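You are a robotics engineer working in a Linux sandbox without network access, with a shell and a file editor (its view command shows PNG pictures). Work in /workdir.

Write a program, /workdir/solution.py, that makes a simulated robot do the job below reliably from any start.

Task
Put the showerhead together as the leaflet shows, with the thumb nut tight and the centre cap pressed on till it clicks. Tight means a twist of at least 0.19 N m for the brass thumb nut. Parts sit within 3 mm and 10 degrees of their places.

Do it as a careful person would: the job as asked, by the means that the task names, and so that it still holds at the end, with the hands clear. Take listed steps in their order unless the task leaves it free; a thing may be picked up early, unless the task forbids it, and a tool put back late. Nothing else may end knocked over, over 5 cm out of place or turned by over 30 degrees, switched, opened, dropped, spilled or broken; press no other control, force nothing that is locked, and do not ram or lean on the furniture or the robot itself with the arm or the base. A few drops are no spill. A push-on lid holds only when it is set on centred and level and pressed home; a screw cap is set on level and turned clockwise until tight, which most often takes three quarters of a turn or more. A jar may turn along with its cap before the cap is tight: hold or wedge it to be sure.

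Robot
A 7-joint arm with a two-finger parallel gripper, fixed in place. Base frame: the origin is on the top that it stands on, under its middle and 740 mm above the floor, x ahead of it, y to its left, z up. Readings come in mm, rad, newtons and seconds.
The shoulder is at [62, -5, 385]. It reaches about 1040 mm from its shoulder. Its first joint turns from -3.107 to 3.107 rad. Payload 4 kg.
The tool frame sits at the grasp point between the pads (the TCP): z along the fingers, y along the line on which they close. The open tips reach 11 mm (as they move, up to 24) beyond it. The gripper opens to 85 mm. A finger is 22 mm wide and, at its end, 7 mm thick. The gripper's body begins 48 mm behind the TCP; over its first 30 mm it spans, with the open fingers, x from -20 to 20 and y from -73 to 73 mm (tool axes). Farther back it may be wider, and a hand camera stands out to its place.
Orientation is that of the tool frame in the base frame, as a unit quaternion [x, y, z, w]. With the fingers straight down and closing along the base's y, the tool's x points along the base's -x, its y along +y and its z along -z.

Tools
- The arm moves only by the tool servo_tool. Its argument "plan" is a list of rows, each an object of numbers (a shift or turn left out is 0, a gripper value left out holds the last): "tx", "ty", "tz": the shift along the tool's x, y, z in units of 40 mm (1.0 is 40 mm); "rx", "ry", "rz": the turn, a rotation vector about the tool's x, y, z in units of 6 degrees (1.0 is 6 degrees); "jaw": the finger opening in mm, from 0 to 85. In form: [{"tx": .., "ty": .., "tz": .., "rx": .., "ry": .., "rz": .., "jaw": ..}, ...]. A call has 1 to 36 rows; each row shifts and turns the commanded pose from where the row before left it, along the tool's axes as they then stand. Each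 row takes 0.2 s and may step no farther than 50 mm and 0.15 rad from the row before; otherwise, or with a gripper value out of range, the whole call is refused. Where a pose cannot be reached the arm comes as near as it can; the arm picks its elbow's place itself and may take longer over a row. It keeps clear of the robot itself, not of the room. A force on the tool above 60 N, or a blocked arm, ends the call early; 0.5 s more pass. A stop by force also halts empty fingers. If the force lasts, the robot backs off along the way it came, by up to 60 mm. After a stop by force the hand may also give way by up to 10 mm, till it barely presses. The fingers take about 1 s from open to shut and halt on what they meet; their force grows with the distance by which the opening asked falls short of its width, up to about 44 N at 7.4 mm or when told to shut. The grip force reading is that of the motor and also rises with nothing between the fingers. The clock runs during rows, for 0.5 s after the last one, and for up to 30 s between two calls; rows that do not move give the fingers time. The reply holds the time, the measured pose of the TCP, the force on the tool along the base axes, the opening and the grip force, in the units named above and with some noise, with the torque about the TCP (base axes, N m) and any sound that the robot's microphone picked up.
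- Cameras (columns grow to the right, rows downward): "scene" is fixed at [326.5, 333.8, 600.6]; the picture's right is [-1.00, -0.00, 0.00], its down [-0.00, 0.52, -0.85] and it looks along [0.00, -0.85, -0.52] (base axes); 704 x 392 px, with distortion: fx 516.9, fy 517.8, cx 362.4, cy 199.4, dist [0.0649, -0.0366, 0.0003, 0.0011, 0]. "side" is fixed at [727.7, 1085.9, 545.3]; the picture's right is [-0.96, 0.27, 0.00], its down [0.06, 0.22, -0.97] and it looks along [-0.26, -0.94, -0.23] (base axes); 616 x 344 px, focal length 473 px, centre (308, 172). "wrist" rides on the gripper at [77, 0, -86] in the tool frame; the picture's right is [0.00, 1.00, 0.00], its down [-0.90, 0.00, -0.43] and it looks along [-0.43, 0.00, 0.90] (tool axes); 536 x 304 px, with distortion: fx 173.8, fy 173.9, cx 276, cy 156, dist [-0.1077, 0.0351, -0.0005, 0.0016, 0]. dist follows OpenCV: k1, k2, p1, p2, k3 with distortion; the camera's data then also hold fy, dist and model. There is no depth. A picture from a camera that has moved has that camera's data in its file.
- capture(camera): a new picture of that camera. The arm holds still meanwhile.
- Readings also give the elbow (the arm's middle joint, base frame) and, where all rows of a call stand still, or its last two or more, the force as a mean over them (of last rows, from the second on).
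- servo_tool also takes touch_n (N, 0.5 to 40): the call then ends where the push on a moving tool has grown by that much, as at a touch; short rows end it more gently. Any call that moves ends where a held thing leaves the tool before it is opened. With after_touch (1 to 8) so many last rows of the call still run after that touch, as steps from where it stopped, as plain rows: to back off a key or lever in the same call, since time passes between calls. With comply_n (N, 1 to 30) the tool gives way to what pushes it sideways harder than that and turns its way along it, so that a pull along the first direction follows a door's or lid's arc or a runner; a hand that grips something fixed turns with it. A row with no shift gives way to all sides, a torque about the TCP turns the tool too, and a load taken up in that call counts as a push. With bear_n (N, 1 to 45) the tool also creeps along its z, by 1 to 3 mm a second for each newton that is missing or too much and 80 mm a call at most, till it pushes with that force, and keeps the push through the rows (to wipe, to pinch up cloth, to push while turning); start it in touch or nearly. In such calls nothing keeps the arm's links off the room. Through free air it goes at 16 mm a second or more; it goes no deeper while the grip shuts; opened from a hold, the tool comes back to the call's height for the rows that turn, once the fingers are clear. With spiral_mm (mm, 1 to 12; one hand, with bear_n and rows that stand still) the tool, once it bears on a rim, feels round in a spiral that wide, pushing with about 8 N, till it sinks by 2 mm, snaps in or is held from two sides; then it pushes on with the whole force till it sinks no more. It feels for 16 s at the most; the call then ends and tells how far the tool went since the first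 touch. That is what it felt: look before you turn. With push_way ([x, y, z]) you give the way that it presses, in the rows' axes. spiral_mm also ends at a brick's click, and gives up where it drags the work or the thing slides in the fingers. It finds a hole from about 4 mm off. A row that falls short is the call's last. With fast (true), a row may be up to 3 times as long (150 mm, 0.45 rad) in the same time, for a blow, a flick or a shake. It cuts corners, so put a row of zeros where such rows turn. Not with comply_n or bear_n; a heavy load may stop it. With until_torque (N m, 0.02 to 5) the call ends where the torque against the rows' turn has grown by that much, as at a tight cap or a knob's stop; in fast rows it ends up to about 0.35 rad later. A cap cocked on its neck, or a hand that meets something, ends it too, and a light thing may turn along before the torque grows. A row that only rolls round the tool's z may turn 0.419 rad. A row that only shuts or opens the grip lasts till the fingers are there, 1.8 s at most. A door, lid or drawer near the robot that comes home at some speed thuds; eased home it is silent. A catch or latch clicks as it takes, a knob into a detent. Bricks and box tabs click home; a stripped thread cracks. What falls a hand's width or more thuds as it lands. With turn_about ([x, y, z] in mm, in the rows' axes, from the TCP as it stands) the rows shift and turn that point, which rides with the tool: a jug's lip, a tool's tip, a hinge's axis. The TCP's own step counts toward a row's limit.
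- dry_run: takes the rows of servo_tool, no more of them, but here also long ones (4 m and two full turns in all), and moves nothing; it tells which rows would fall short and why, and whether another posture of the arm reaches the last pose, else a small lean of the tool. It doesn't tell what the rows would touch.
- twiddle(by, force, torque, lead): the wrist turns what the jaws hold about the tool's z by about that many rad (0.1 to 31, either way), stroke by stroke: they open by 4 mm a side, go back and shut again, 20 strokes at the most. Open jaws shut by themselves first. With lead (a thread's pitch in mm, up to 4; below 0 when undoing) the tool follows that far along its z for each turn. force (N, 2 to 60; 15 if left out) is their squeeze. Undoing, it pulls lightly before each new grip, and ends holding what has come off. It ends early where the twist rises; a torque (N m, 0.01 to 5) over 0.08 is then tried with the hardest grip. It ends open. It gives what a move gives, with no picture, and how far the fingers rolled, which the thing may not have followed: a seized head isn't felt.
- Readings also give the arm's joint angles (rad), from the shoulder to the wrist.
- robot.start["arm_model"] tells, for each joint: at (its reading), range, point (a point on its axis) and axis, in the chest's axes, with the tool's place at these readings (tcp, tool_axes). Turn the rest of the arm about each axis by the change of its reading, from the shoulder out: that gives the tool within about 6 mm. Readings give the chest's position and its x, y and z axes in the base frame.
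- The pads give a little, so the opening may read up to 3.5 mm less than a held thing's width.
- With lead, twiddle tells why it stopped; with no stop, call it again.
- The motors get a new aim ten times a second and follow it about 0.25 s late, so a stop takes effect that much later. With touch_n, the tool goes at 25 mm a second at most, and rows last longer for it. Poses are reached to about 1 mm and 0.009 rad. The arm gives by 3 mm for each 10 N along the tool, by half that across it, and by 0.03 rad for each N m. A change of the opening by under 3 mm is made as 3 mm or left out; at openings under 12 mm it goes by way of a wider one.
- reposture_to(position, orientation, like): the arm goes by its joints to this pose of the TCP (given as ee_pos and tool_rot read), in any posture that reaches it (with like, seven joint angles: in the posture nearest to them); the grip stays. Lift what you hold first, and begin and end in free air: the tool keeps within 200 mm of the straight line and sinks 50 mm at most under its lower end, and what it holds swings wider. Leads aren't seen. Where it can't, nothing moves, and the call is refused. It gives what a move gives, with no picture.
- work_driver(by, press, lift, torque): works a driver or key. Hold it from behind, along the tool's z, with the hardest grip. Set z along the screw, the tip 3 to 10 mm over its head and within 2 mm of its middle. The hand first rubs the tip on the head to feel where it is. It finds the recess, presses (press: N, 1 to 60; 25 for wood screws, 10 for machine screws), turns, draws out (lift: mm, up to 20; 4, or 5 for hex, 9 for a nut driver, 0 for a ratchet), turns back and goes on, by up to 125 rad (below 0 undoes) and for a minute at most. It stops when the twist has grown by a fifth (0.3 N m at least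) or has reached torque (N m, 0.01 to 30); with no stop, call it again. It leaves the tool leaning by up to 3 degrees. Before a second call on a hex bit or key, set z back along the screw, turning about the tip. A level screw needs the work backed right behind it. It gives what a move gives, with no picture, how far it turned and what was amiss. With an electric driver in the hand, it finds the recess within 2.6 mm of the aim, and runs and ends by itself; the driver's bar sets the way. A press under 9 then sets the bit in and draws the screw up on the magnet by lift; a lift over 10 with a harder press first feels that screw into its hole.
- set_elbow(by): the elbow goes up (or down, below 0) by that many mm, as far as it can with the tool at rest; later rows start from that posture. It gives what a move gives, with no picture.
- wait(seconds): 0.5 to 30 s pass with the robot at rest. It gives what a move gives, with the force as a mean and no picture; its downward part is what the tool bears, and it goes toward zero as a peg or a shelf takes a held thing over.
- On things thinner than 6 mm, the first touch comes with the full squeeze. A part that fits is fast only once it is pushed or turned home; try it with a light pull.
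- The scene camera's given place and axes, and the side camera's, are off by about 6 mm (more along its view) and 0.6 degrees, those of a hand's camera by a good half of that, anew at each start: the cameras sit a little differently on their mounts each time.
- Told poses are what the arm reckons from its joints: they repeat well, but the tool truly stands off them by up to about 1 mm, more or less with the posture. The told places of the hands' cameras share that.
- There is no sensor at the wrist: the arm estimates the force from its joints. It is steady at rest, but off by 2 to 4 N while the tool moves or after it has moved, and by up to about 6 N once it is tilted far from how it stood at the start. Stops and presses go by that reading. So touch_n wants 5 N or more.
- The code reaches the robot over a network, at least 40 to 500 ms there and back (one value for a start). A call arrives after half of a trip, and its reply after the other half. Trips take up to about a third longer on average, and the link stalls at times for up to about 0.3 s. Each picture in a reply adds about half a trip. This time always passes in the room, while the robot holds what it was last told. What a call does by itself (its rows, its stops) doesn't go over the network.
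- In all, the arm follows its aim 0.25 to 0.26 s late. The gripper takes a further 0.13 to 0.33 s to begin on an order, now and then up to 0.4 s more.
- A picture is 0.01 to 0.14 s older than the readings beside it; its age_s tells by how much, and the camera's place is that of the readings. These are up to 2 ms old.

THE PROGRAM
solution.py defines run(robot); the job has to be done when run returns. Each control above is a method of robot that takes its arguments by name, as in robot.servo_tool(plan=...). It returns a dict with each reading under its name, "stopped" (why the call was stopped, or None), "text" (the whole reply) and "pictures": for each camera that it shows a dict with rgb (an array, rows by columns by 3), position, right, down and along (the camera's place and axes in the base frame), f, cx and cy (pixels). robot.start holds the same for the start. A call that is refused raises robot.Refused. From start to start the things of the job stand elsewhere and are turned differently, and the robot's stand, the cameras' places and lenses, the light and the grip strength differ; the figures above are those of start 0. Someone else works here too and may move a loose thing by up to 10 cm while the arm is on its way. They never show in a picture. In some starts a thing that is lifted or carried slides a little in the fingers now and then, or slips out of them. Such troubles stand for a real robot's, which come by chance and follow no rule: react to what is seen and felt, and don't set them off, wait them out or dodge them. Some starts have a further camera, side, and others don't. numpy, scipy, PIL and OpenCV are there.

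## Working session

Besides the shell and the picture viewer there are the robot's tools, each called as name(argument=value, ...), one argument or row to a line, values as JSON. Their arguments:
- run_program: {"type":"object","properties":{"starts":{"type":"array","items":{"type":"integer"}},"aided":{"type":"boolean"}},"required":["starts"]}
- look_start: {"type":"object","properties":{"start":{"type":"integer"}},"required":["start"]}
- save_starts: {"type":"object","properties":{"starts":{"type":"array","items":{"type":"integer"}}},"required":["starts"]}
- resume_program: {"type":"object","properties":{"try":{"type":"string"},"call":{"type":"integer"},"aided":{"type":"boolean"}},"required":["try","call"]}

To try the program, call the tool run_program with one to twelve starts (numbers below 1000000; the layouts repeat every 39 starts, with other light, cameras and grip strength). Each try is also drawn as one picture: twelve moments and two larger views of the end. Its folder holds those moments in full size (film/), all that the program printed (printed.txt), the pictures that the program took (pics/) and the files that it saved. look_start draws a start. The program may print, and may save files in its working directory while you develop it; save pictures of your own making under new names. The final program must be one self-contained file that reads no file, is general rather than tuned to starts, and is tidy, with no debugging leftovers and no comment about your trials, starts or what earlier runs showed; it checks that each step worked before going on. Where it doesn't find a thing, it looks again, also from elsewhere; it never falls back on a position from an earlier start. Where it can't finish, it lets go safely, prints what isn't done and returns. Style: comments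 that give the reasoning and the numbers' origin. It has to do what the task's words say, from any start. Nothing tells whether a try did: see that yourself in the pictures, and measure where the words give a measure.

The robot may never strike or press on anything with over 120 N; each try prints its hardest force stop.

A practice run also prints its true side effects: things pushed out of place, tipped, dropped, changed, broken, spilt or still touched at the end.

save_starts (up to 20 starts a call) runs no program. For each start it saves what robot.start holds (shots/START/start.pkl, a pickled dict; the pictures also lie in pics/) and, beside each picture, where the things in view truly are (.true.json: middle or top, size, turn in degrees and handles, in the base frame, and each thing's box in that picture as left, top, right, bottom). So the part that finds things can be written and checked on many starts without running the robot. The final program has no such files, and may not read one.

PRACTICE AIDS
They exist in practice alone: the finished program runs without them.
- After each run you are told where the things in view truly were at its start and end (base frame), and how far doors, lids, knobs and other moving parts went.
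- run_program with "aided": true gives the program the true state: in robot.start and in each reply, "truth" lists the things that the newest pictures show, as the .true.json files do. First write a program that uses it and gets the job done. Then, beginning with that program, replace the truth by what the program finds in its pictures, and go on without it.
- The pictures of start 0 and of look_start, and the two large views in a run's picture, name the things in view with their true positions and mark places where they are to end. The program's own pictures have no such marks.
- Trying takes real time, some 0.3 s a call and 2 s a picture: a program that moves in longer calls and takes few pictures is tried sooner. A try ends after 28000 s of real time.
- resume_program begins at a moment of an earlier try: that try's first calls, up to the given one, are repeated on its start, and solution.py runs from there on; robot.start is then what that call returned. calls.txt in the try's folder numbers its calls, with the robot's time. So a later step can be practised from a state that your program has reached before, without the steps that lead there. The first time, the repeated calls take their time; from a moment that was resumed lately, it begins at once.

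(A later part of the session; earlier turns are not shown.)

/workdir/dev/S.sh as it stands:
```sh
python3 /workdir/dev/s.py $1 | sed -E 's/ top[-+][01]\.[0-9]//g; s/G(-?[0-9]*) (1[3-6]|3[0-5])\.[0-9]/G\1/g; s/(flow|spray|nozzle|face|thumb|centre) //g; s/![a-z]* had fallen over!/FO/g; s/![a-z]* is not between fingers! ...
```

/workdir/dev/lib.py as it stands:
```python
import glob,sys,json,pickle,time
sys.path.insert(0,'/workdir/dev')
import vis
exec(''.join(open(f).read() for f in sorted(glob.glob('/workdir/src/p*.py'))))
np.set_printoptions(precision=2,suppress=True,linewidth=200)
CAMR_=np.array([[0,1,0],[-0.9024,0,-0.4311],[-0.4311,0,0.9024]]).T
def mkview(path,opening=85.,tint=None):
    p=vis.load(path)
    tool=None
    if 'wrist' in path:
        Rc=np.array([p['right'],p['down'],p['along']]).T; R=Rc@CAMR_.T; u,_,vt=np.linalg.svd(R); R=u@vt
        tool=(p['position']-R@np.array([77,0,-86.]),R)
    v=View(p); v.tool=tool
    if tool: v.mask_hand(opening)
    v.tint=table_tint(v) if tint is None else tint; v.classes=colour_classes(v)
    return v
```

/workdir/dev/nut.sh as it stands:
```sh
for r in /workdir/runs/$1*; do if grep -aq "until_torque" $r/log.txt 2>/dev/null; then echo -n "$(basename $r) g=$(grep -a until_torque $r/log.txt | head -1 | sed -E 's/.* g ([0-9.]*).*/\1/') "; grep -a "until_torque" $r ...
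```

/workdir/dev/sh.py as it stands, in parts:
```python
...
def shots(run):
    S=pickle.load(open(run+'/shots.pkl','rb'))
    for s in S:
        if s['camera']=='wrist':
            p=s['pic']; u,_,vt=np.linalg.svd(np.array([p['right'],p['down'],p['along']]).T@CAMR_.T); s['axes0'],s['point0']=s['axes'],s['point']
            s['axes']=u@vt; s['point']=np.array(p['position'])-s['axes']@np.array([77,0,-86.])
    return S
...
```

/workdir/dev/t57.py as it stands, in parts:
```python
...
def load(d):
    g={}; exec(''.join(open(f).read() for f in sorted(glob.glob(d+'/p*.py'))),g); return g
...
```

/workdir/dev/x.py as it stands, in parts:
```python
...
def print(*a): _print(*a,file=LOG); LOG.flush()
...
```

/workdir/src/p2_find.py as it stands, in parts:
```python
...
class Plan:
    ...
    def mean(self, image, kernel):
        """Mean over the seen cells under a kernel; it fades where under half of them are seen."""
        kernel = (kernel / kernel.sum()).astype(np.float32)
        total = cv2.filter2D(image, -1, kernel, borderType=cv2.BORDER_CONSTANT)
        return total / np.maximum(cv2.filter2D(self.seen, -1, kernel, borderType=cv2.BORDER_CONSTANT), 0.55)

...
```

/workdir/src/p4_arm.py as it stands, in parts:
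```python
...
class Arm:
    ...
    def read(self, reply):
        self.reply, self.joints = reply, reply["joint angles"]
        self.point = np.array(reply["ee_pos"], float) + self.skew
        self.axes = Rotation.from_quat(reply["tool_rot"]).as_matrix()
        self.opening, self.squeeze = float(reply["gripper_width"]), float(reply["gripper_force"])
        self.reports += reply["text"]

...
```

run_program(
  starts=[152,161,162,163,164,165,166,167,168,169,170,171],
)

```text
start 152: the program ran to its end; ended at 1768 s after 833 calls; force stops 0; side effects: none; picture: runs/067_start152/film.png
truly, at the start (base frame, mm): green flow limiter middle [167.0, -416.0, 10.0], turned -63.0 degrees; black seal middle [310.0, -660.0, 20.0], turned 114.0 degrees; orange rotor middle [374.0, -441.0, 5.0], turned 133.0 degrees; white spray chamber middle [-4.0, -455.0, 11.0], turned 25.0 degrees; blue nozzle mat middle [342.0, -731.0, 25.0], turned 134.0 degrees; chrome face plate middle [373.0, -803.0, 22.0], turned 99.0 degrees; brass thumb nut middle [82.0, -429.0, 5.0], turned 81.0 degrees; white centre cap middle [27.0, -388.0, 7.0], turned -155.0 degrees
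truly, at the end (base frame, mm): green flow limiter middle [-83.0, -385.0, 7.0], turned -112.0 degrees; black seal middle [310.0, -660.0, 20.0], turned 114.0 degrees; orange rotor middle [374.0, -441.0, 5.0], turned 133.0 degrees; white spray chamber middle [-4.0, -455.0, 11.0], turned 25.0 degrees; blue nozzle mat middle [342.0, -731.0, 25.0], turned 134.0 degrees; chrome face plate middle [373.0, -803.0, 22.0], turned 99.0 degrees; brass thumb nut middle [82.0, -429.0, 5.0], turned 81.0 degrees; white centre cap middle [27.0, -388.0, 7.0], turned -155.0 degrees; leaflet middle [6.0, -781.0, 133.0], turned 155.0 degrees; oak peg board middle [342.0, -731.0, 13.0], turned 114.0 degrees
Stopped: the flow limiter could not be fitted. Not fitted: flow limiter, seal, rotor, spray chamber, nozzle mat, face plate, thumb nut, centre cap.

start 161: the program ran to its end; ended at 629 s after 348 calls; force stops 0; side effects: none; picture: runs/067_start161/film.png
truly, at the start (base frame, mm): green flow limiter middle [535.0, -560.0, 10.0], turned -165.0 degrees; black seal middle [411.0, -623.0, 20.0], turned 133.0 degrees; orange rotor middle [167.0, -621.0, 5.0], turned -103.0 degrees; white spray chamber middle [362.0, -283.0, 11.0], turned 63.0 degrees; blue nozzle mat middle [464.0, -680.0, 25.0], turned 153.0 degrees; chrome face plate middle [517.0, -737.0, 22.0], turned 118.0 degrees; brass thumb nut middle [240.0, -351.0, 5.0], turned 77.0 degrees; white centre cap middle [418.0, -415.0, 7.0], turned 20.0 degrees
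truly, at the end (base frame, mm): green flow limiter middle [303.0, -463.0, 41.0], turned -104.0 degrees; black seal middle [318.0, -459.0, 39.0], turned -124.0 degrees; orange rotor middle [319.0, -460.0, 55.0], turned -105.0 degrees; white spray chamber middle [319.0, -459.0, 53.0], turned 47.0 degrees; blue nozzle mat middle [318.0, -459.0, 68.0], turned 97.0 degrees; chrome face plate middle [318.0, -459.0, 70.0], turned 94.0 degrees; brass thumb nut middle [318.0, -459.0, 77.0], turned 14.0 degrees; white centre cap middle [318.0, -459.0, 90.0], turned -15.0 degrees; oak peg board middle [464.0, -680.0, 13.0], turned 133.0 degrees; leaflet middle [11.0, -684.0, 133.0], turned 139.0 degrees
The showerhead is put together.

start 162: the program ran to its end; ended at 625 s after 323 calls; force stops 0; side effects: none; picture: runs/067_start162/film.png
truly, at the start (base frame, mm): green flow limiter middle [283.0, -318.0, 10.0], turned 60.0 degrees; black seal middle [244.0, -513.0, 20.0], turned 136.0 degrees; orange rotor middle [373.0, -267.0, 5.0], turned 54.0 degrees; white spray chamber middle [46.0, -278.0, 11.0], turned 59.0 degrees; blue nozzle mat middle [300.0, -567.0, 25.0], turned 156.0 degrees; chrome face plate middle [356.0, -621.0, 22.0], turned 121.0 degrees; brass thumb nut middle [170.0, -296.0, 5.0], turned -146.0 degrees; white centre cap middle [339.0, -355.0, 7.0], turned -87.0 degrees
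truly, at the end (base frame, mm): green flow limiter middle [233.0, -391.0, 41.0], turned -146.0 degrees; black seal middle [248.0, -389.0, 39.0], turned 155.0 degrees; orange rotor middle [248.0, -389.0, 55.0], turned 31.0 degrees; white spray chamber middle [248.0, -389.0, 53.0], turned 98.0 degrees; blue nozzle mat middle [248.0, -389.0, 68.0], turned -177.0 degrees; chrome face plate middle [248.0, -389.0, 70.0], turned 95.0 degrees; brass thumb nut middle [248.0, -389.0, 77.0], turned 143.0 degrees; white centre cap middle [248.0, -389.0, 90.0], turned -37.0 degrees; oak peg board middle [300.0, -567.0, 13.0], turned 136.0 degrees; leaflet middle [28.0, -674.0, 133.0], turned 119.0 degrees
The showerhead is put together.

start 163: the program ran to its end; ended at 640 s after 348 calls; force stops 0; side effects: none; picture: runs/067_start163/film.png
truly, at the start (base frame, mm): green flow limiter middle [219.0, -329.0, 10.0], turned -128.0 degrees; black seal middle [391.0, -639.0, 20.0], turned 113.0 degrees; orange rotor middle [123.0, -633.0, 5.0], turned 67.0 degrees; white spray chamber middle [56.0, -395.0, 11.0], turned -12.0 degrees; blue nozzle mat middle [421.0, -711.0, 25.0], turned 133.0 degrees; chrome face plate middle [452.0, -783.0, 22.0], turned 98.0 degrees; brass thumb nut middle [176.0, -422.0, 5.0], turned 98.0 degrees; white centre cap middle [106.0, -318.0, 7.0], turned -31.0 degrees; leaflet middle [-48.0, -741.0, 133.0], turned 148.0 degrees
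truly, at the end (base frame, mm): green flow limiter middle [232.0, -534.0, 41.0], turned 125.0 degrees; black seal middle [248.0, -531.0, 39.0], turned 142.0 degrees; orange rotor middle [248.0, -531.0, 55.0], turned 64.0 degrees; white spray chamber middle [248.0, -531.0, 53.0], turned 7.0 degrees; blue nozzle mat middle [248.0, -530.0, 68.0], turned 98.0 degrees; chrome face plate middle [248.0, -530.0, 70.0], turned 97.0 degrees; brass thumb nut middle [248.0, -530.0, 77.0], turned 18.0 degrees; white centre cap middle [248.0, -530.0, 90.0], turned -23.0 degrees; oak peg board middle [421.0, -711.0, 13.0], turned 113.0 degrees; leaflet middle [-48.0, -741.0, 133.0], turned 148.0 degrees
The showerhead is put together.

start 164: the program ran to its end; ended at 596 s after 338 calls; force stops 0; side effects: none; picture: runs/067_start164/film.png
truly, at the start (base frame, mm): green flow limiter middle [344.0, -662.0, 10.0], turned -36.0 degrees; black seal middle [402.0, -555.0, 20.0], turned 143.0 degrees; orange rotor middle [562.0, -543.0, 5.0], turned 6.0 degrees; white spray chamber middle [332.0, -306.0, 11.0], turned 96.0 degrees; blue nozzle mat middle [464.0, -602.0, 25.0], turned 163.0 degrees; chrome face plate middle [526.0, -649.0, 22.0], turned 128.0 degrees; brass thumb nut middle [132.0, -384.0, 5.0], turned 64.0 degrees; white centre cap middle [87.0, -361.0, 7.0], turned -70.0 degrees
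truly, at the end (base frame, mm): green flow limiter middle [338.0, -427.0, 41.0], turned 27.0 degrees; black seal middle [354.0, -424.0, 39.0], turned -92.0 degrees; orange rotor middle [354.0, -425.0, 55.0], turned -5.0 degrees; white spray chamber middle [354.0, -424.0, 53.0], turned 80.0 degrees; blue nozzle mat middle [354.0, -424.0, 68.0], turned -174.0 degrees; chrome face plate middle [354.0, -424.0, 70.0], turned 98.0 degrees; brass thumb nut middle [354.0, -424.0, 77.0], turned -3.0 degrees; white centre cap middle [354.0, -424.0, 90.0], turned -40.0 degrees; oak peg board middle [464.0, -602.0, 13.0], turned 143.0 degrees; leaflet middle [204.0, -725.0, 133.0], turned 137.0 degrees
The showerhead is put together.

start 165: the program ran to its end; ended at 590 s after 335 calls; force stops 0; side effects: none; picture: runs/067_start165/film.png
truly, at the start (base frame, mm): green flow limiter middle [204.0, -230.0, 10.0], turned -110.0 degrees; black seal middle [370.0, -511.0, 20.0], turned 157.0 degrees; orange rotor middle [191.0, -482.0, 5.0], turned 76.0 degrees; white spray chamber middle [108.0, -176.0, 11.0], turned 10.0 degrees; blue nozzle mat middle [441.0, -542.0, 25.0], turned 177.0 degrees; chrome face plate middle [513.0, -572.0, 22.0], turned 142.0 degrees; brass thumb nut middle [90.0, -305.0, 5.0], turned 159.0 degrees; white centre cap middle [309.0, -248.0, 7.0], turned -152.0 degrees
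truly, at the end (base frame, mm): green flow limiter middle [268.0, -356.0, 41.0], turned -153.0 degrees; black seal middle [283.0, -354.0, 39.0], turned -124.0 degrees; orange rotor middle [283.0, -353.0, 55.0], turned 72.0 degrees; white spray chamber middle [283.0, -353.0, 53.0], turned 23.0 degrees; blue nozzle mat middle [283.0, -353.0, 68.0], turned -176.0 degrees; chrome face plate middle [283.0, -353.0, 70.0], turned 94.0 degrees; brass thumb nut middle [283.0, -353.0, 77.0], turned 176.0 degrees; white centre cap middle [283.0, -353.0, 90.0], turned -165.0 degrees; oak peg board middle [441.0, -542.0, 13.0], turned 157.0 degrees; leaflet middle [-21.0, -572.0, 133.0], turned 147.0 degrees
The showerhead is put together.

start 166: the program ran to its end; ended at 671 s after 334 calls; force stops 0; side effects: none; picture: runs/067_start166/film.png
truly, at the start (base frame, mm): green flow limiter middle [440.0, -476.0, 10.0], turned -144.0 degrees; black seal middle [404.0, -550.0, 20.0], turned 126.0 degrees; orange rotor middle [375.0, -364.0, 5.0], turned -80.0 degrees; white spray chamber middle [25.0, -399.0, 11.0], turned -123.0 degrees; blue nozzle mat middle [450.0, -613.0, 25.0], turned 146.0 degrees; chrome face plate middle [495.0, -676.0, 22.0], turned 111.0 degrees; brass thumb nut middle [167.0, -351.0, 5.0], turned 75.0 degrees; white centre cap middle [232.0, -367.0, 7.0], turned -33.0 degrees; leaflet middle [144.0, -755.0, 133.0], turned 153.0 degrees; kitchen roll middle [-360.0, -361.0, 115.0], turned 135.0 degrees
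truly, at the end (base frame, mm): green flow limiter middle [303.0, -463.0, 41.0], turned 103.0 degrees; black seal middle [318.0, -459.0, 39.0], turned -127.0 degrees; orange rotor middle [319.0, -460.0, 55.0], turned -85.0 degrees; white spray chamber middle [318.0, -460.0, 53.0], turned -89.0 degrees; blue nozzle mat middle [318.0, -459.0, 68.0], turned -171.0 degrees; chrome face plate middle [319.0, -460.0, 70.0], turned 98.0 degrees; brass thumb nut middle [318.0, -459.0, 77.0], turned 25.0 degrees; white centre cap middle [318.0, -459.0, 90.0], turned -73.0 degrees; oak peg board middle [450.0, -613.0, 13.0], turned 126.0 degrees; leaflet middle [144.0, -755.0, 133.0], turned 153.0 degrees
The showerhead is put together.

start 167: the program ran to its end; ended at 614 s after 324 calls; force stops 0; side effects: none; picture: runs/067_start167/film.png
truly, at the start (base frame, mm): green flow limiter middle [217.0, -375.0, 10.0], turned -140.0 degrees; black seal middle [197.0, -603.0, 20.0], turned 167.0 degrees; orange rotor middle [356.0, -460.0, 5.0], turned 174.0 degrees; white spray chamber middle [-1.0, -268.0, 11.0], turned 157.0 degrees; blue nozzle mat middle [273.0, -621.0, 25.0], turned -173.0 degrees; chrome face plate middle [349.0, -638.0, 22.0], turned 152.0 degrees; brass thumb nut middle [91.0, -541.0, 5.0], turned 50.0 degrees; white centre cap middle [122.0, -329.0, 7.0], turned -68.0 degrees; oak peg board middle [273.0, -621.0, 13.0], turned 167.0 degrees
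truly, at the end (base frame, mm): green flow limiter middle [127.0, -427.0, 41.0], turned 54.0 degrees; black seal middle [142.0, -424.0, 39.0], turned -107.0 degrees; orange rotor middle [142.0, -425.0, 55.0], turned 149.0 degrees; white spray chamber middle [142.0, -424.0, 53.0], turned -178.0 degrees; blue nozzle mat middle [142.0, -424.0, 68.0], turned -174.0 degrees; chrome face plate middle [141.0, -424.0, 70.0], turned 97.0 degrees; brass thumb nut middle [142.0, -424.0, 77.0], turned 115.0 degrees; white centre cap middle [142.0, -424.0, 90.0], turned -114.0 degrees; oak peg board middle [273.0, -621.0, 13.0], turned 167.0 degrees; leaflet middle [5.0, -732.0, 133.0], turned 143.0 degrees
The showerhead is put together.

start 168: the program ran to its end; ended at 596 s after 330 calls; force stops 0; side effects: none; picture: runs/067_start168/film.png
truly, at the start (base frame, mm): green flow limiter middle [458.0, -166.0, 10.0], turned -135.0 degrees; black seal middle [698.0, -200.0, 20.0], turned 152.0 degrees; orange rotor middle [669.0, -87.0, 5.0], turned -75.0 degrees; white spray chamber middle [590.0, -324.0, 11.0], turned -167.0 degrees; blue nozzle mat middle [767.0, -236.0, 25.0], turned 172.0 degrees; chrome face plate middle [836.0, -272.0, 22.0], turned 137.0 degrees; brass thumb nut middle [275.0, -405.0, 5.0], turned 37.0 degrees; white centre cap middle [391.0, -374.0, 7.0], turned 18.0 degrees; leaflet middle [627.0, -545.0, 133.0], turned 178.0 degrees
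truly, at the end (base frame, mm): green flow limiter middle [542.0, -213.0, 41.0], turned 78.0 degrees; black seal middle [550.0, -200.0, 39.0], turned -86.0 degrees; orange rotor middle [550.0, -200.0, 55.0], turned -86.0 degrees; white spray chamber middle [550.0, -200.0, 53.0], turned -158.0 degrees; blue nozzle mat middle [550.0, -200.0, 68.0], turned 142.0 degrees; chrome face plate middle [550.0, -200.0, 70.0], turned 142.0 degrees; brass thumb nut middle [550.0, -200.0, 77.0], turned 46.0 degrees; white centre cap middle [550.0, -200.0, 90.0], turned 98.0 degrees; oak peg board middle [767.0, -236.0, 13.0], turned 152.0 degrees; leaflet middle [627.0, -545.0, 133.0], turned 178.0 degrees
The showerhead is put together.

start 169: the program ran to its end; ended at 615 s after 339 calls; force stops 0; side effects: none; picture: runs/067_start169/film.png
truly, at the start (base frame, mm): green flow limiter middle [737.0, 129.0, 10.0], turned -39.0 degrees; black seal middle [383.0, 323.0, 20.0], turned -14.0 degrees; orange rotor middle [457.0, 229.0, 5.0], turned -60.0 degrees; white spray chamber middle [823.0, 408.0, 11.0], turned -22.0 degrees; blue nozzle mat middle [307.0, 342.0, 25.0], turned 6.0 degrees; chrome face plate middle [231.0, 361.0, 22.0], turned -29.0 degrees; brass thumb nut middle [566.0, 393.0, 5.0], turned -119.0 degrees; white centre cap middle [666.0, 168.0, 7.0], turned 131.0 degrees
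truly, at the end (base frame, mm): green flow limiter middle [560.0, 263.0, 41.0], turned 9.0 degrees; black seal middle [551.0, 250.0, 39.0], turned 14.0 degrees; orange rotor middle [550.0, 250.0, 55.0], turned -90.0 degrees; white spray chamber middle [551.0, 250.0, 53.0], turned -23.0 degrees; blue nozzle mat middle [550.0, 250.0, 68.0], turned -38.0 degrees; chrome face plate middle [550.0, 250.0, 70.0], turned -38.0 degrees; brass thumb nut middle [550.0, 250.0, 77.0], turned -94.0 degrees; white centre cap middle [550.0, 250.0, 90.0], turned 141.0 degrees; oak peg board middle [307.0, 342.0, 13.0], turned -14.0 degrees; leaflet middle [486.0, 557.0, 133.0], turned -3.0 degrees
The showerhead is put together.

start 170: the program ran to its end; ended at 626 s after 342 calls; force stops 0; side effects: none; picture: runs/067_start170/film.png
truly, at the start (base frame, mm): green flow limiter middle [411.0, 238.0, 10.0], turned -150.0 degrees; black seal middle [727.0, 160.0, 20.0], turned 143.0 degrees; orange rotor middle [527.0, 285.0, 5.0], turned -24.0 degrees; white spray chamber middle [613.0, -4.0, 11.0], turned -109.0 degrees; blue nozzle mat middle [789.0, 113.0, 25.0], turned 163.0 degrees; chrome face plate middle [851.0, 66.0, 22.0], turned 128.0 degrees; brass thumb nut middle [571.0, 214.0, 5.0], turned -174.0 degrees; white centre cap middle [511.0, 183.0, 7.0], turned -22.0 degrees; leaflet middle [529.0, -220.0, 133.0], turned 179.0 degrees
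truly, at the end (base frame, mm): green flow limiter middle [591.0, 87.0, 41.0], turned 47.0 degrees; black seal middle [600.0, 100.0, 39.0], turned 132.0 degrees; orange rotor middle [600.0, 100.0, 55.0], turned -45.0 degrees; white spray chamber middle [600.0, 100.0, 53.0], turned -66.0 degrees; blue nozzle mat middle [600.0, 100.0, 68.0], turned 141.0 degrees; chrome face plate middle [600.0, 100.0, 70.0], turned 143.0 degrees; brass thumb nut middle [600.0, 100.0, 77.0], turned 139.0 degrees; white centre cap middle [600.0, 100.0, 90.0], turned -33.0 degrees; oak peg board middle [789.0, 113.0, 13.0], turned 143.0 degrees; leaflet middle [529.0, -220.0, 133.0], turned 179.0 degrees
The showerhead is put together.

start 171: the program ran to its end; ended at 641 s after 357 calls; force stops 0; side effects: none; picture: runs/067_start171/film.png
truly, at the start (base frame, mm): green flow limiter middle [199.0, -359.0, 10.0], turned 112.0 degrees; black seal middle [322.0, -569.0, 20.0], turned 117.0 degrees; orange rotor middle [414.0, -415.0, 5.0], turned -1.0 degrees; white spray chamber middle [-8.0, -395.0, 11.0], turned 116.0 degrees; blue nozzle mat middle [357.0, -639.0, 25.0], turned 137.0 degrees; chrome face plate middle [392.0, -709.0, 22.0], turned 102.0 degrees; brass thumb nut middle [71.0, -349.0, 5.0], turned -143.0 degrees; white centre cap middle [159.0, -575.0, 7.0], turned 169.0 degrees; leaflet middle [-9.0, -659.0, 133.0], turned 139.0 degrees
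truly, at the end (base frame, mm): green flow limiter middle [232.0, -463.0, 41.0], turned 43.0 degrees; black seal middle [248.0, -459.0, 39.0], turned -133.0 degrees; orange rotor middle [248.0, -460.0, 55.0], turned -27.0 degrees; white spray chamber middle [248.0, -459.0, 53.0], turned 135.0 degrees; blue nozzle mat middle [248.0, -460.0, 68.0], turned -173.0 degrees; chrome face plate middle [248.0, -460.0, 70.0], turned 97.0 degrees; brass thumb nut middle [248.0, -460.0, 77.0], turned -134.0 degrees; white centre cap middle [248.0, -460.0, 90.0], turned 169.0 degrees; oak peg board middle [357.0, -639.0, 13.0], turned 117.0 degrees; leaflet middle [-9.0, -659.0, 133.0], turned 139.0 degrees
The showerhead is put together.
```

```bash
cd /workdir; sh dev/S.sh 067 520 | grep -v "^==" ; sh dev/nut.sh 067 | grep .
```

```text
   limi: G 31.0 top-3.5 top-3.2 G 40.0 G 53.7 7.6 G MOVED G 30.9 top-3.6 top-3.5 G 54.3 7.9 G 39.0 31.2 top-3.4 top-3.4 G 54.2 8.2 G 39.3 30.6 top-3.4 top-3.4 G 54.3 8.1 G <thud> LEFT#237 ! tool)! G-20 -5.2 G 39.3 38.7 40.0 40.0 31.0 top-3.2 top-3.2 G 53.2 7.8 G 30.8 top-3.1 top-3.1 G 54.8 7.8 G 39.6 39.2 40.0 39.8 31.2 top-3.3 top-3.4 G 53.8 7.9 G 31.1 top-3.4 top-3.3 G 53.8 7.8 G 31.0 top-3.2 top-3.4 G 54.2 8.0 G 39.1 40.0 40.2 40.2 31.3 top-3.1 top-3.3 G G 54.1 8.1 G 39.5 38.8 39.7 39.8 30.0 top-3.5 top-3.4 G 54
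   limi: G4 31.5 | seal: G 37.2 | roto: G NB G 49.9 | cham: G 42.7 | mat: G16 68.5 69.5 64.0 | plat: G28 69.6 | nut: G 79.1 screwT | cap: G 83.8 <snap> 79.4
   limi: G 32.5 | seal: G 37.1 | roto: G 49.0 | cham: G 42.7 | mat: G 64.2 | plat: G 67.7 | nut: G 78.4 screwT | cap: G 83.6 <snap> 78.9
   limi: G 32.9 | seal: G4 37.2 | roto: G 70.2 68.4 50.5 | cham: G 42.9 | mat: G16 68.9 69.5 63.3 | plat: G32 69.3 | nut: G 79.3 screwT | cap: G 84.2 <snap> 82.6
   limi: G4 31.9 | seal: G 36.9 | roto: G4 49.6 | cham: G 43.3 | mat: G4 63.8 | plat: G16 69.2 | nut: G 79.4 screwT | cap: G <snap> 83.1 83.1
   limi: G-4 31.8 | seal: G 38.2 | roto: G 50.0 | cham: G-20 42.8 | mat: G 63.8 | plat: G4 68.1 | nut: G 79.1 screwT | cap: G 80.5 <snap> 79.0
   limi: G 32.6 | seal: G 36.1 | roto: G 50.1 | cham: G 43.1 | mat: G4 63.8 | plat: G16 69.1 | nut: G 79.2 screwT | cap: G 83.8 <snap> 82.3
   limi: G 32.5 | seal: G 37.2 | roto: G 49.9 | cham: G-4 43.1 | mat: G 68.9 69.8 63.9 | plat: G 67.7 | nut: G 79.2 screwT | cap: G <snap> 82.8 79.7
   limi: G 32.2 | seal: G 37.4 | roto: G 50.1 | cham: G 43.1 | mat: G8 63.9 | plat: G20 68.0 | nut: G 88.7 88.4 78.9 screwT | cap: G <snap> 82.7 82.5
   limi: G 32.4 | seal: G 37.6 | roto: G 49.9 | cham: G32 52.4 53.4 42.6 | mat: G 63.9 | plat: G 67.9 | nut: G 79.3 screwT | cap: G <snap> 82.9 82.9
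   limi: G 32.7 | seal: G 39.1 | roto: G 49.7 | cham: G 42.9 | mat: G4 68.6 69.4 69.2 68.8 69.7 69.3 64.8 | plat: G16 70.2 | nut: G 79.4 screwT | cap: G 83.9 <snap> 83.0
   limi: G <thud> LEFT#30 ! tool)! G G 32.8 | seal: G 37.3 | roto: G 50.2 | cham: G 43.1 | mat: G 64.1 | plat: G12 68.6 | nut: G 79.5 screwT | cap: G <snap> 82.8 82.3
067_start161 g=25.7 - - - - - - - - - - R26 R15 R3 R4 R10 R3 R4 R2 
067_start162 g=21.9 - - R32 - - - R28 R6 - R27 - - R34 R2 - R3 R3 R8 
067_start163 g=39.1 - R5 R27 - R27 - - - - R10 - R25 - R10 R2 R4 R4 R5 R2 R2 
067_start164 g=41.3 - - R6 - R13 - - R3 - R27 R30 R21 - - R4 R2 R4 R4 R2 R2 
067_start165 g=24.4 - - - - - - - - - - R19 R3 R4 R6 R2 R3 - R3 R2 R14 
067_start166 g=42.9 - - R19 - - - - R13 R34 - R26 R36 R11 R2 R2 R2 R2 R2 R2 
067_start167 g=25.7 - - - - - - R11 - - - - R6 R5 R3 R3 R3 R4 
067_start168 g=34.9 R4 - - - - - - R22 - - - R36 R2 R2 R2 R2 R5 R2 
067_start169 g=35.0 R21 - R7 R24 - - - - - - - R15 R27 R5 R6 R2 R2 R2 R2 
067_start170 g=36.1 - - - - - - R8 - - - - R16 R2 R4 R3 R5 R2 R2 
067_start171 g=27.5 - - - - - - - - - - R18 R4 R3 R9 R3 R3 R3 
```

```bash
cd /workdir; for r in runs/06[3457]*; do echo $(basename $r | cut -c10-) $(grep -a "^END" $r/log.txt | sed 's/.*\] *\[/[/'); done | paste - - - - | cut -c1-160; cat > dev/t61.py <<'E'
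exec(open('/workdir/dev/sh.py').read())
for run in ('065_start152','057_start113'):
    S=shots('/workdir/runs/'+run)
    for s in S[:14]:
        if s['camera']=='wrist': print(s['call'],s['point']-s['point0'],s['mount'][:3])
E
python3 dev/t61.py; head -22 runs/065_start152/log.txt | cut -c1-150; cat runs/065_start152/pics/000_wrist.json
```

```text
125 [-1.02 0.52 -0.26]	126 [ 0.69 -0.7 -0.3 ]	127 [-0.58 -0.36 -0.2 ]	128 [-0.37 -0.75 -0.19]
129 [ 0.08 0.9 -0.15]	130 [ 0.15 0.51 -0.19]	131 [ 0.38 0.86 -0.28]	132 [ 0.27 -0.69 -0.3 ]
133 [-0.58 0.44 -0.19]	134 [ 0.11 -0.77 -0.53]	135 [ 0.08 -0.79 -0.35]	136 [-0.34 -1.08 -0.54]
137 [-0.52 -0.68 -0.19]	138 [-1.31 0.55 -0.14]	139 [-0.24 1.14 -0.23]	140 [-0.12 0.73 -0.28]
141 [-0.93 -0.23 -0.36]	142 [ 0.61 -0.49 -0.28]	143 [-0.42 -0.6 -0.31]	144 [-0.6 -0.64 -0.18]
145 [-0.19 -0.26 -0.1 ]	146 [ 0.98 0.19 -0.23]	147 [-0.65 -0.47 -0.33]	148 [-0.79 0.59 -0.29]
149 [ 0.65 -0.26 -0.21]	150 [-0.82 -0.38 -0.31]	151 [-1.06 -0.42 -0.31]	152 [-0.12 2.13 -3.2 ]
153 [ 0.25 -0.67 -0.28]	154 [ 0.01 -0.71 -0.28]	155 [ 0.25 0.99 -0.21]	156 [-0.28 0.81 -0.09]
157 [-0.42 -0.68 -0.35]	158 [-0.39 0.92 -0.31]	159 [-0.13 -0.71 -0.33]	160 [-0.53 0.62 -0.25]
152 [ 0. 2.24 -3.13]	161 [ 0.74 0.4 -0.25]	162 [-0.21 1.11 -0.33]	163 [ 0.68 -0.03 -0.19]
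164 [ 0.01 0.79 -0.29]	165 [-0.68 0.56 -0.3 ]	166 [ 0.62 0.73 -0.24]	167 [ 0.23 0.9 -0.15]
168 [-0.98 0.43 -0.25]	169 [ 0.71 -0.31 -0.26]	170 [-0.08 0.73 -0.34]	171 [ 0.52 0.52 -0.09]
2 [-1.82  1.31 -0.29] [0. 0. 0.]
4 [-1.34  0.58  0.9 ] [0. 0. 0.]
6 [ 0.82 -0.54  0.14] [0. 0. 0.]
8 [ 0.86 -0.3  -0.42] [0. 0. 0.]
10 [-0.89  0.62  0.44] [0. 0. 0.]
12 [-1.75 -1.14  0.05] [0. 0. 0.]
14 [-1.76 -1.07  0.46] [0. 0. 0.]
17 [-0.23  0.91 -0.47] [ -2.84   2.62 -10.79]
19 [-0.97  0.84  0.04] [ -2.84   2.62 -10.79]
21 [-0.37  0.58 -0.04] [ -2.84   2.62 -10.79]
24 [-1.44  0.67 -0.  ] [ -2.84   2.62 -10.79]
42 [-0.43  0.41  0.04] [ -2.84   2.62 -10.79]
56 [-0.09  0.84 -1.07] [ -2.84   2.62 -10.79]
58 [-0.48  0.8  -0.07] [ -2.84   2.62 -10.79]
2 [-0.15  0.02  1.12] [0. 0. 0.]
4 [-0.34  0.03 -0.74] [0. 0. 0.]
6 [ 0.24 -0.18  0.22] [0. 0. 0.]
8 [-0.61 -0.52 -0.54] [0. 0. 0.]
10 [ 0.02 -0.13 -0.29] [0. 0. 0.]
12 [-0.01 -0.2  -0.23] [0. 0. 0.]
14 [-0.97  0.25 -0.25] [0. 0. 0.]
17 [-0.   -0.23 -0.07] [-2.43 -0.35  6.38]
19 [ 0.01  0.16 -0.13] [-2.43 -0.35  6.38]
21 [ 0.02  0.07 -0.4 ] [-2.43 -0.35  6.38]
24 [ 0.05  0.37 -0.13] [-2.43 -0.35  6.38]
41 [ 0.39 -0.08 -0.46] [-2.43 -0.35  6.38]
43 [-0.1   0.26  0.05] [-2.43 -0.35  6.38]
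45 [ 0.14  0.33 -0.51] [-2.43 -0.35  6.38]
> begin_part 
> find_body 
 #1 t8 servo14 [ 170.   -550.69  310.1 ] F [0.2 2.5 2.3] Tz 0.08 w 85.0 g 0.1 J3 -0.28 J7 -0.12 e709   
 #2 shot0 wrist 
 > calibrate view [ 174.93 -529.34    3.32] 
  #3 t11 servo5 [ 162.79 -470.03  129.65] F [0.7 1.3 2.9] Tz 0.21 w 85.0 g 0.0 J3 -0.25 J7 -0.24 e686   
  #4 shot1 wrist 
  #5 t16 servo13 [ 233.85 -516.44  129.65] F [0.8 0.7 1.3] Tz -0.01 w 85.0 g 0.1 J3 0.18 J7 -1.53 e658   
  #6 shot2 wrist 
  #7 t18 servo2 [ 174.86 -529.27  129.98] F [-0.6  1.1  2. ] Tz 0.08 w 85.0 g 0.0 J3 0.18 J7 -1.41 e660   
  #8 shot3 wrist 
  #9 t22 servo13 [ 174.73 -529.63  129.4 ] F [-0.4 -0.4  0.8] Tz 0.13 w 85.0 g 0.0 J3 -0.23 J7 -0.19 e656   
  #10 shot4 wrist 
  #11 t26 servo13 [ 174.38 -529.33  130.27] F [0.5 1.  2.5] Tz 0.02 w 85.0 g 0.1 J3 -0.61 J7 1.11 e630   
  #12 shot5 wrist 
  #13 t28 servo2 [ 116.43 -542.29  129.67] F [-1.2  1.3  1.4] Tz 0.14 w 85.0 g 0.0 J3 -0.64 J7 1.21 e625   
  #14 shot6 wrist 
 < calibrate True
> fit flow limiter 
 > begin_part 
 #15 t32 servo7 [ 115.91 -541.93  310.23] F [0.3 1.5 1. ] Tz 0.1 w 85.0 g 0.0 J3 -0.74 J7 1.33 e696   
 #16 t35 servo13 [ 159.91 -455.63  310.23] F [-0.7  0.1  0.9] Tz 0.04 w 85.0 g 0.0 J3 -0.41 J7 -0.18 e756   
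{"position": [87.7, -429.3, 444.9], "right": [-0.0015, 1.0, -0.0012], "down": [0.9029, 0.0018, 0.43], "along": [0.43, -0.0005, -0.9029], "f": 173.8, "cx": 276.0, "cy": 156.0, "fy": 173.9, "dist": [-0.1077, 0.0351, -0.0005, 0.0016, 0], "model": "radial", "age_s": 0.027}
```

save_starts(
  starts=[152,200,201,202,203,204,205,206,207,208,209,210,211,212,213,214,215,216,217,218],
)

```text
shots/152: start.pkl, pics/000_scene.true.json, pics/000_wrist.true.json, pics/000_side.true.json
shots/200: start.pkl, pics/000_scene.true.json, pics/000_wrist.true.json, pics/000_side.true.json
shots/201: start.pkl, pics/000_scene.true.json, pics/000_wrist.true.json, pics/000_side.true.json
shots/202: start.pkl, pics/000_scene.true.json, pics/000_wrist.true.json, pics/000_side.true.json
shots/203: start.pkl, pics/000_scene.true.json, pics/000_wrist.true.json, pics/000_side.true.json
shots/204: start.pkl, pics/000_scene.true.json, pics/000_wrist.true.json, pics/000_side.true.json
shots/205: start.pkl, pics/000_scene.true.json, pics/000_wrist.true.json, pics/000_side.true.json
shots/206: start.pkl, pics/000_scene.true.json, pics/000_wrist.true.json, pics/000_side.true.json
shots/207: start.pkl, pics/000_scene.true.json, pics/000_wrist.true.json, pics/000_side.true.json
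shots/208: start.pkl, pics/000_scene.true.json, pics/000_wrist.true.json, pics/000_side.true.json
shots/209: start.pkl, pics/000_scene.true.json, pics/000_wrist.true.json, pics/000_side.true.json
shots/210: start.pkl, pics/000_scene.true.json, pics/000_wrist.true.json, pics/000_side.true.json
shots/211: start.pkl, pics/000_scene.true.json, pics/000_wrist.true.json, pics/000_side.true.json
shots/212: start.pkl, pics/000_scene.true.json, pics/000_wrist.true.json, pics/000_side.true.json
shots/213: start.pkl, pics/000_scene.true.json, pics/000_wrist.true.json, pics/000_side.true.json
shots/214: start.pkl, pics/000_scene.true.json, pics/000_wrist.true.json, pics/000_side.true.json
shots/215: start.pkl, pics/000_scene.true.json, pics/000_wrist.true.json, pics/000_side.true.json
shots/216: start.pkl, pics/000_scene.true.json, pics/000_wrist.true.json, pics/000_side.true.json
shots/217: start.pkl, pics/000_scene.true.json, pics/000_wrist.true.json, pics/000_side.true.json
shots/218: start.pkl, pics/000_scene.true.json, pics/000_wrist.true.json, pics/000_side.true.json
```

```bash
cd /workdir; cat > dev/t62.py <<'E'
import pickle,glob,numpy as np,sys
from scipy.spatial.transform import Rotation as Ro
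np.set_printoptions(precision=2,suppress=True,linewidth=200)
CA=np.array([[0,1,0],[-0.9024,0,-0.4311],[-0.4311,0,0.9024]]).T
rows=[]
for f in sorted(glob.glob('/workdir/shots/*/start.pkl'),key=lambda f:int(f.split('/')[-2])):
    s=pickle.load(open(f,'rb')); p=s['pictures']['wrist']; R=Ro.from_quat(s['tool_rot']).as_matrix()
    c=R.T@(np.array(p['position'])-s['ee_pos']); A=R.T@np.array([p['right'],p['down'],p['along']]).T
    rv=np.degrees(Ro.from_matrix(CA.T@A).as_rotvec()); n=int(f.split('/')[-2])
    rows.append([*c,*rv,p['f']])
    if n==152 or abs(c-[77,0,-86]).max()>1.3: print(n,c,rv,p['f'],p['cx'],p['cy'],s['ee_pos'])
r=np.array(rows); print(len(r),r.mean(0),r.std(0),r.min(0),r.max(0),sep='\n')
E
python3 dev/t62.py
```

```text
33 [ 75.6  -0.6 -85.9] [0.02 0.01 0.02] 173.8 276.0 156.0 [56.8, -452.1, 317.1]
152 [ 75.2    0.93 -82.7 ] [ 0.07  0.08 -0.06] 173.8 276.0 156.0 [162.9, -430.4, 362.2]
59
[ 76.98   0.07 -85.76   0.04   0.     0.01 173.8 ]
[0.65 0.71 0.45 0.05 0.05 0.05 0.  ]
[ 75.2   -1.2  -86.2   -0.07  -0.09  -0.11 173.8 ]
[ 78.     1.2  -82.7    0.16   0.13   0.14 173.8 ]
```

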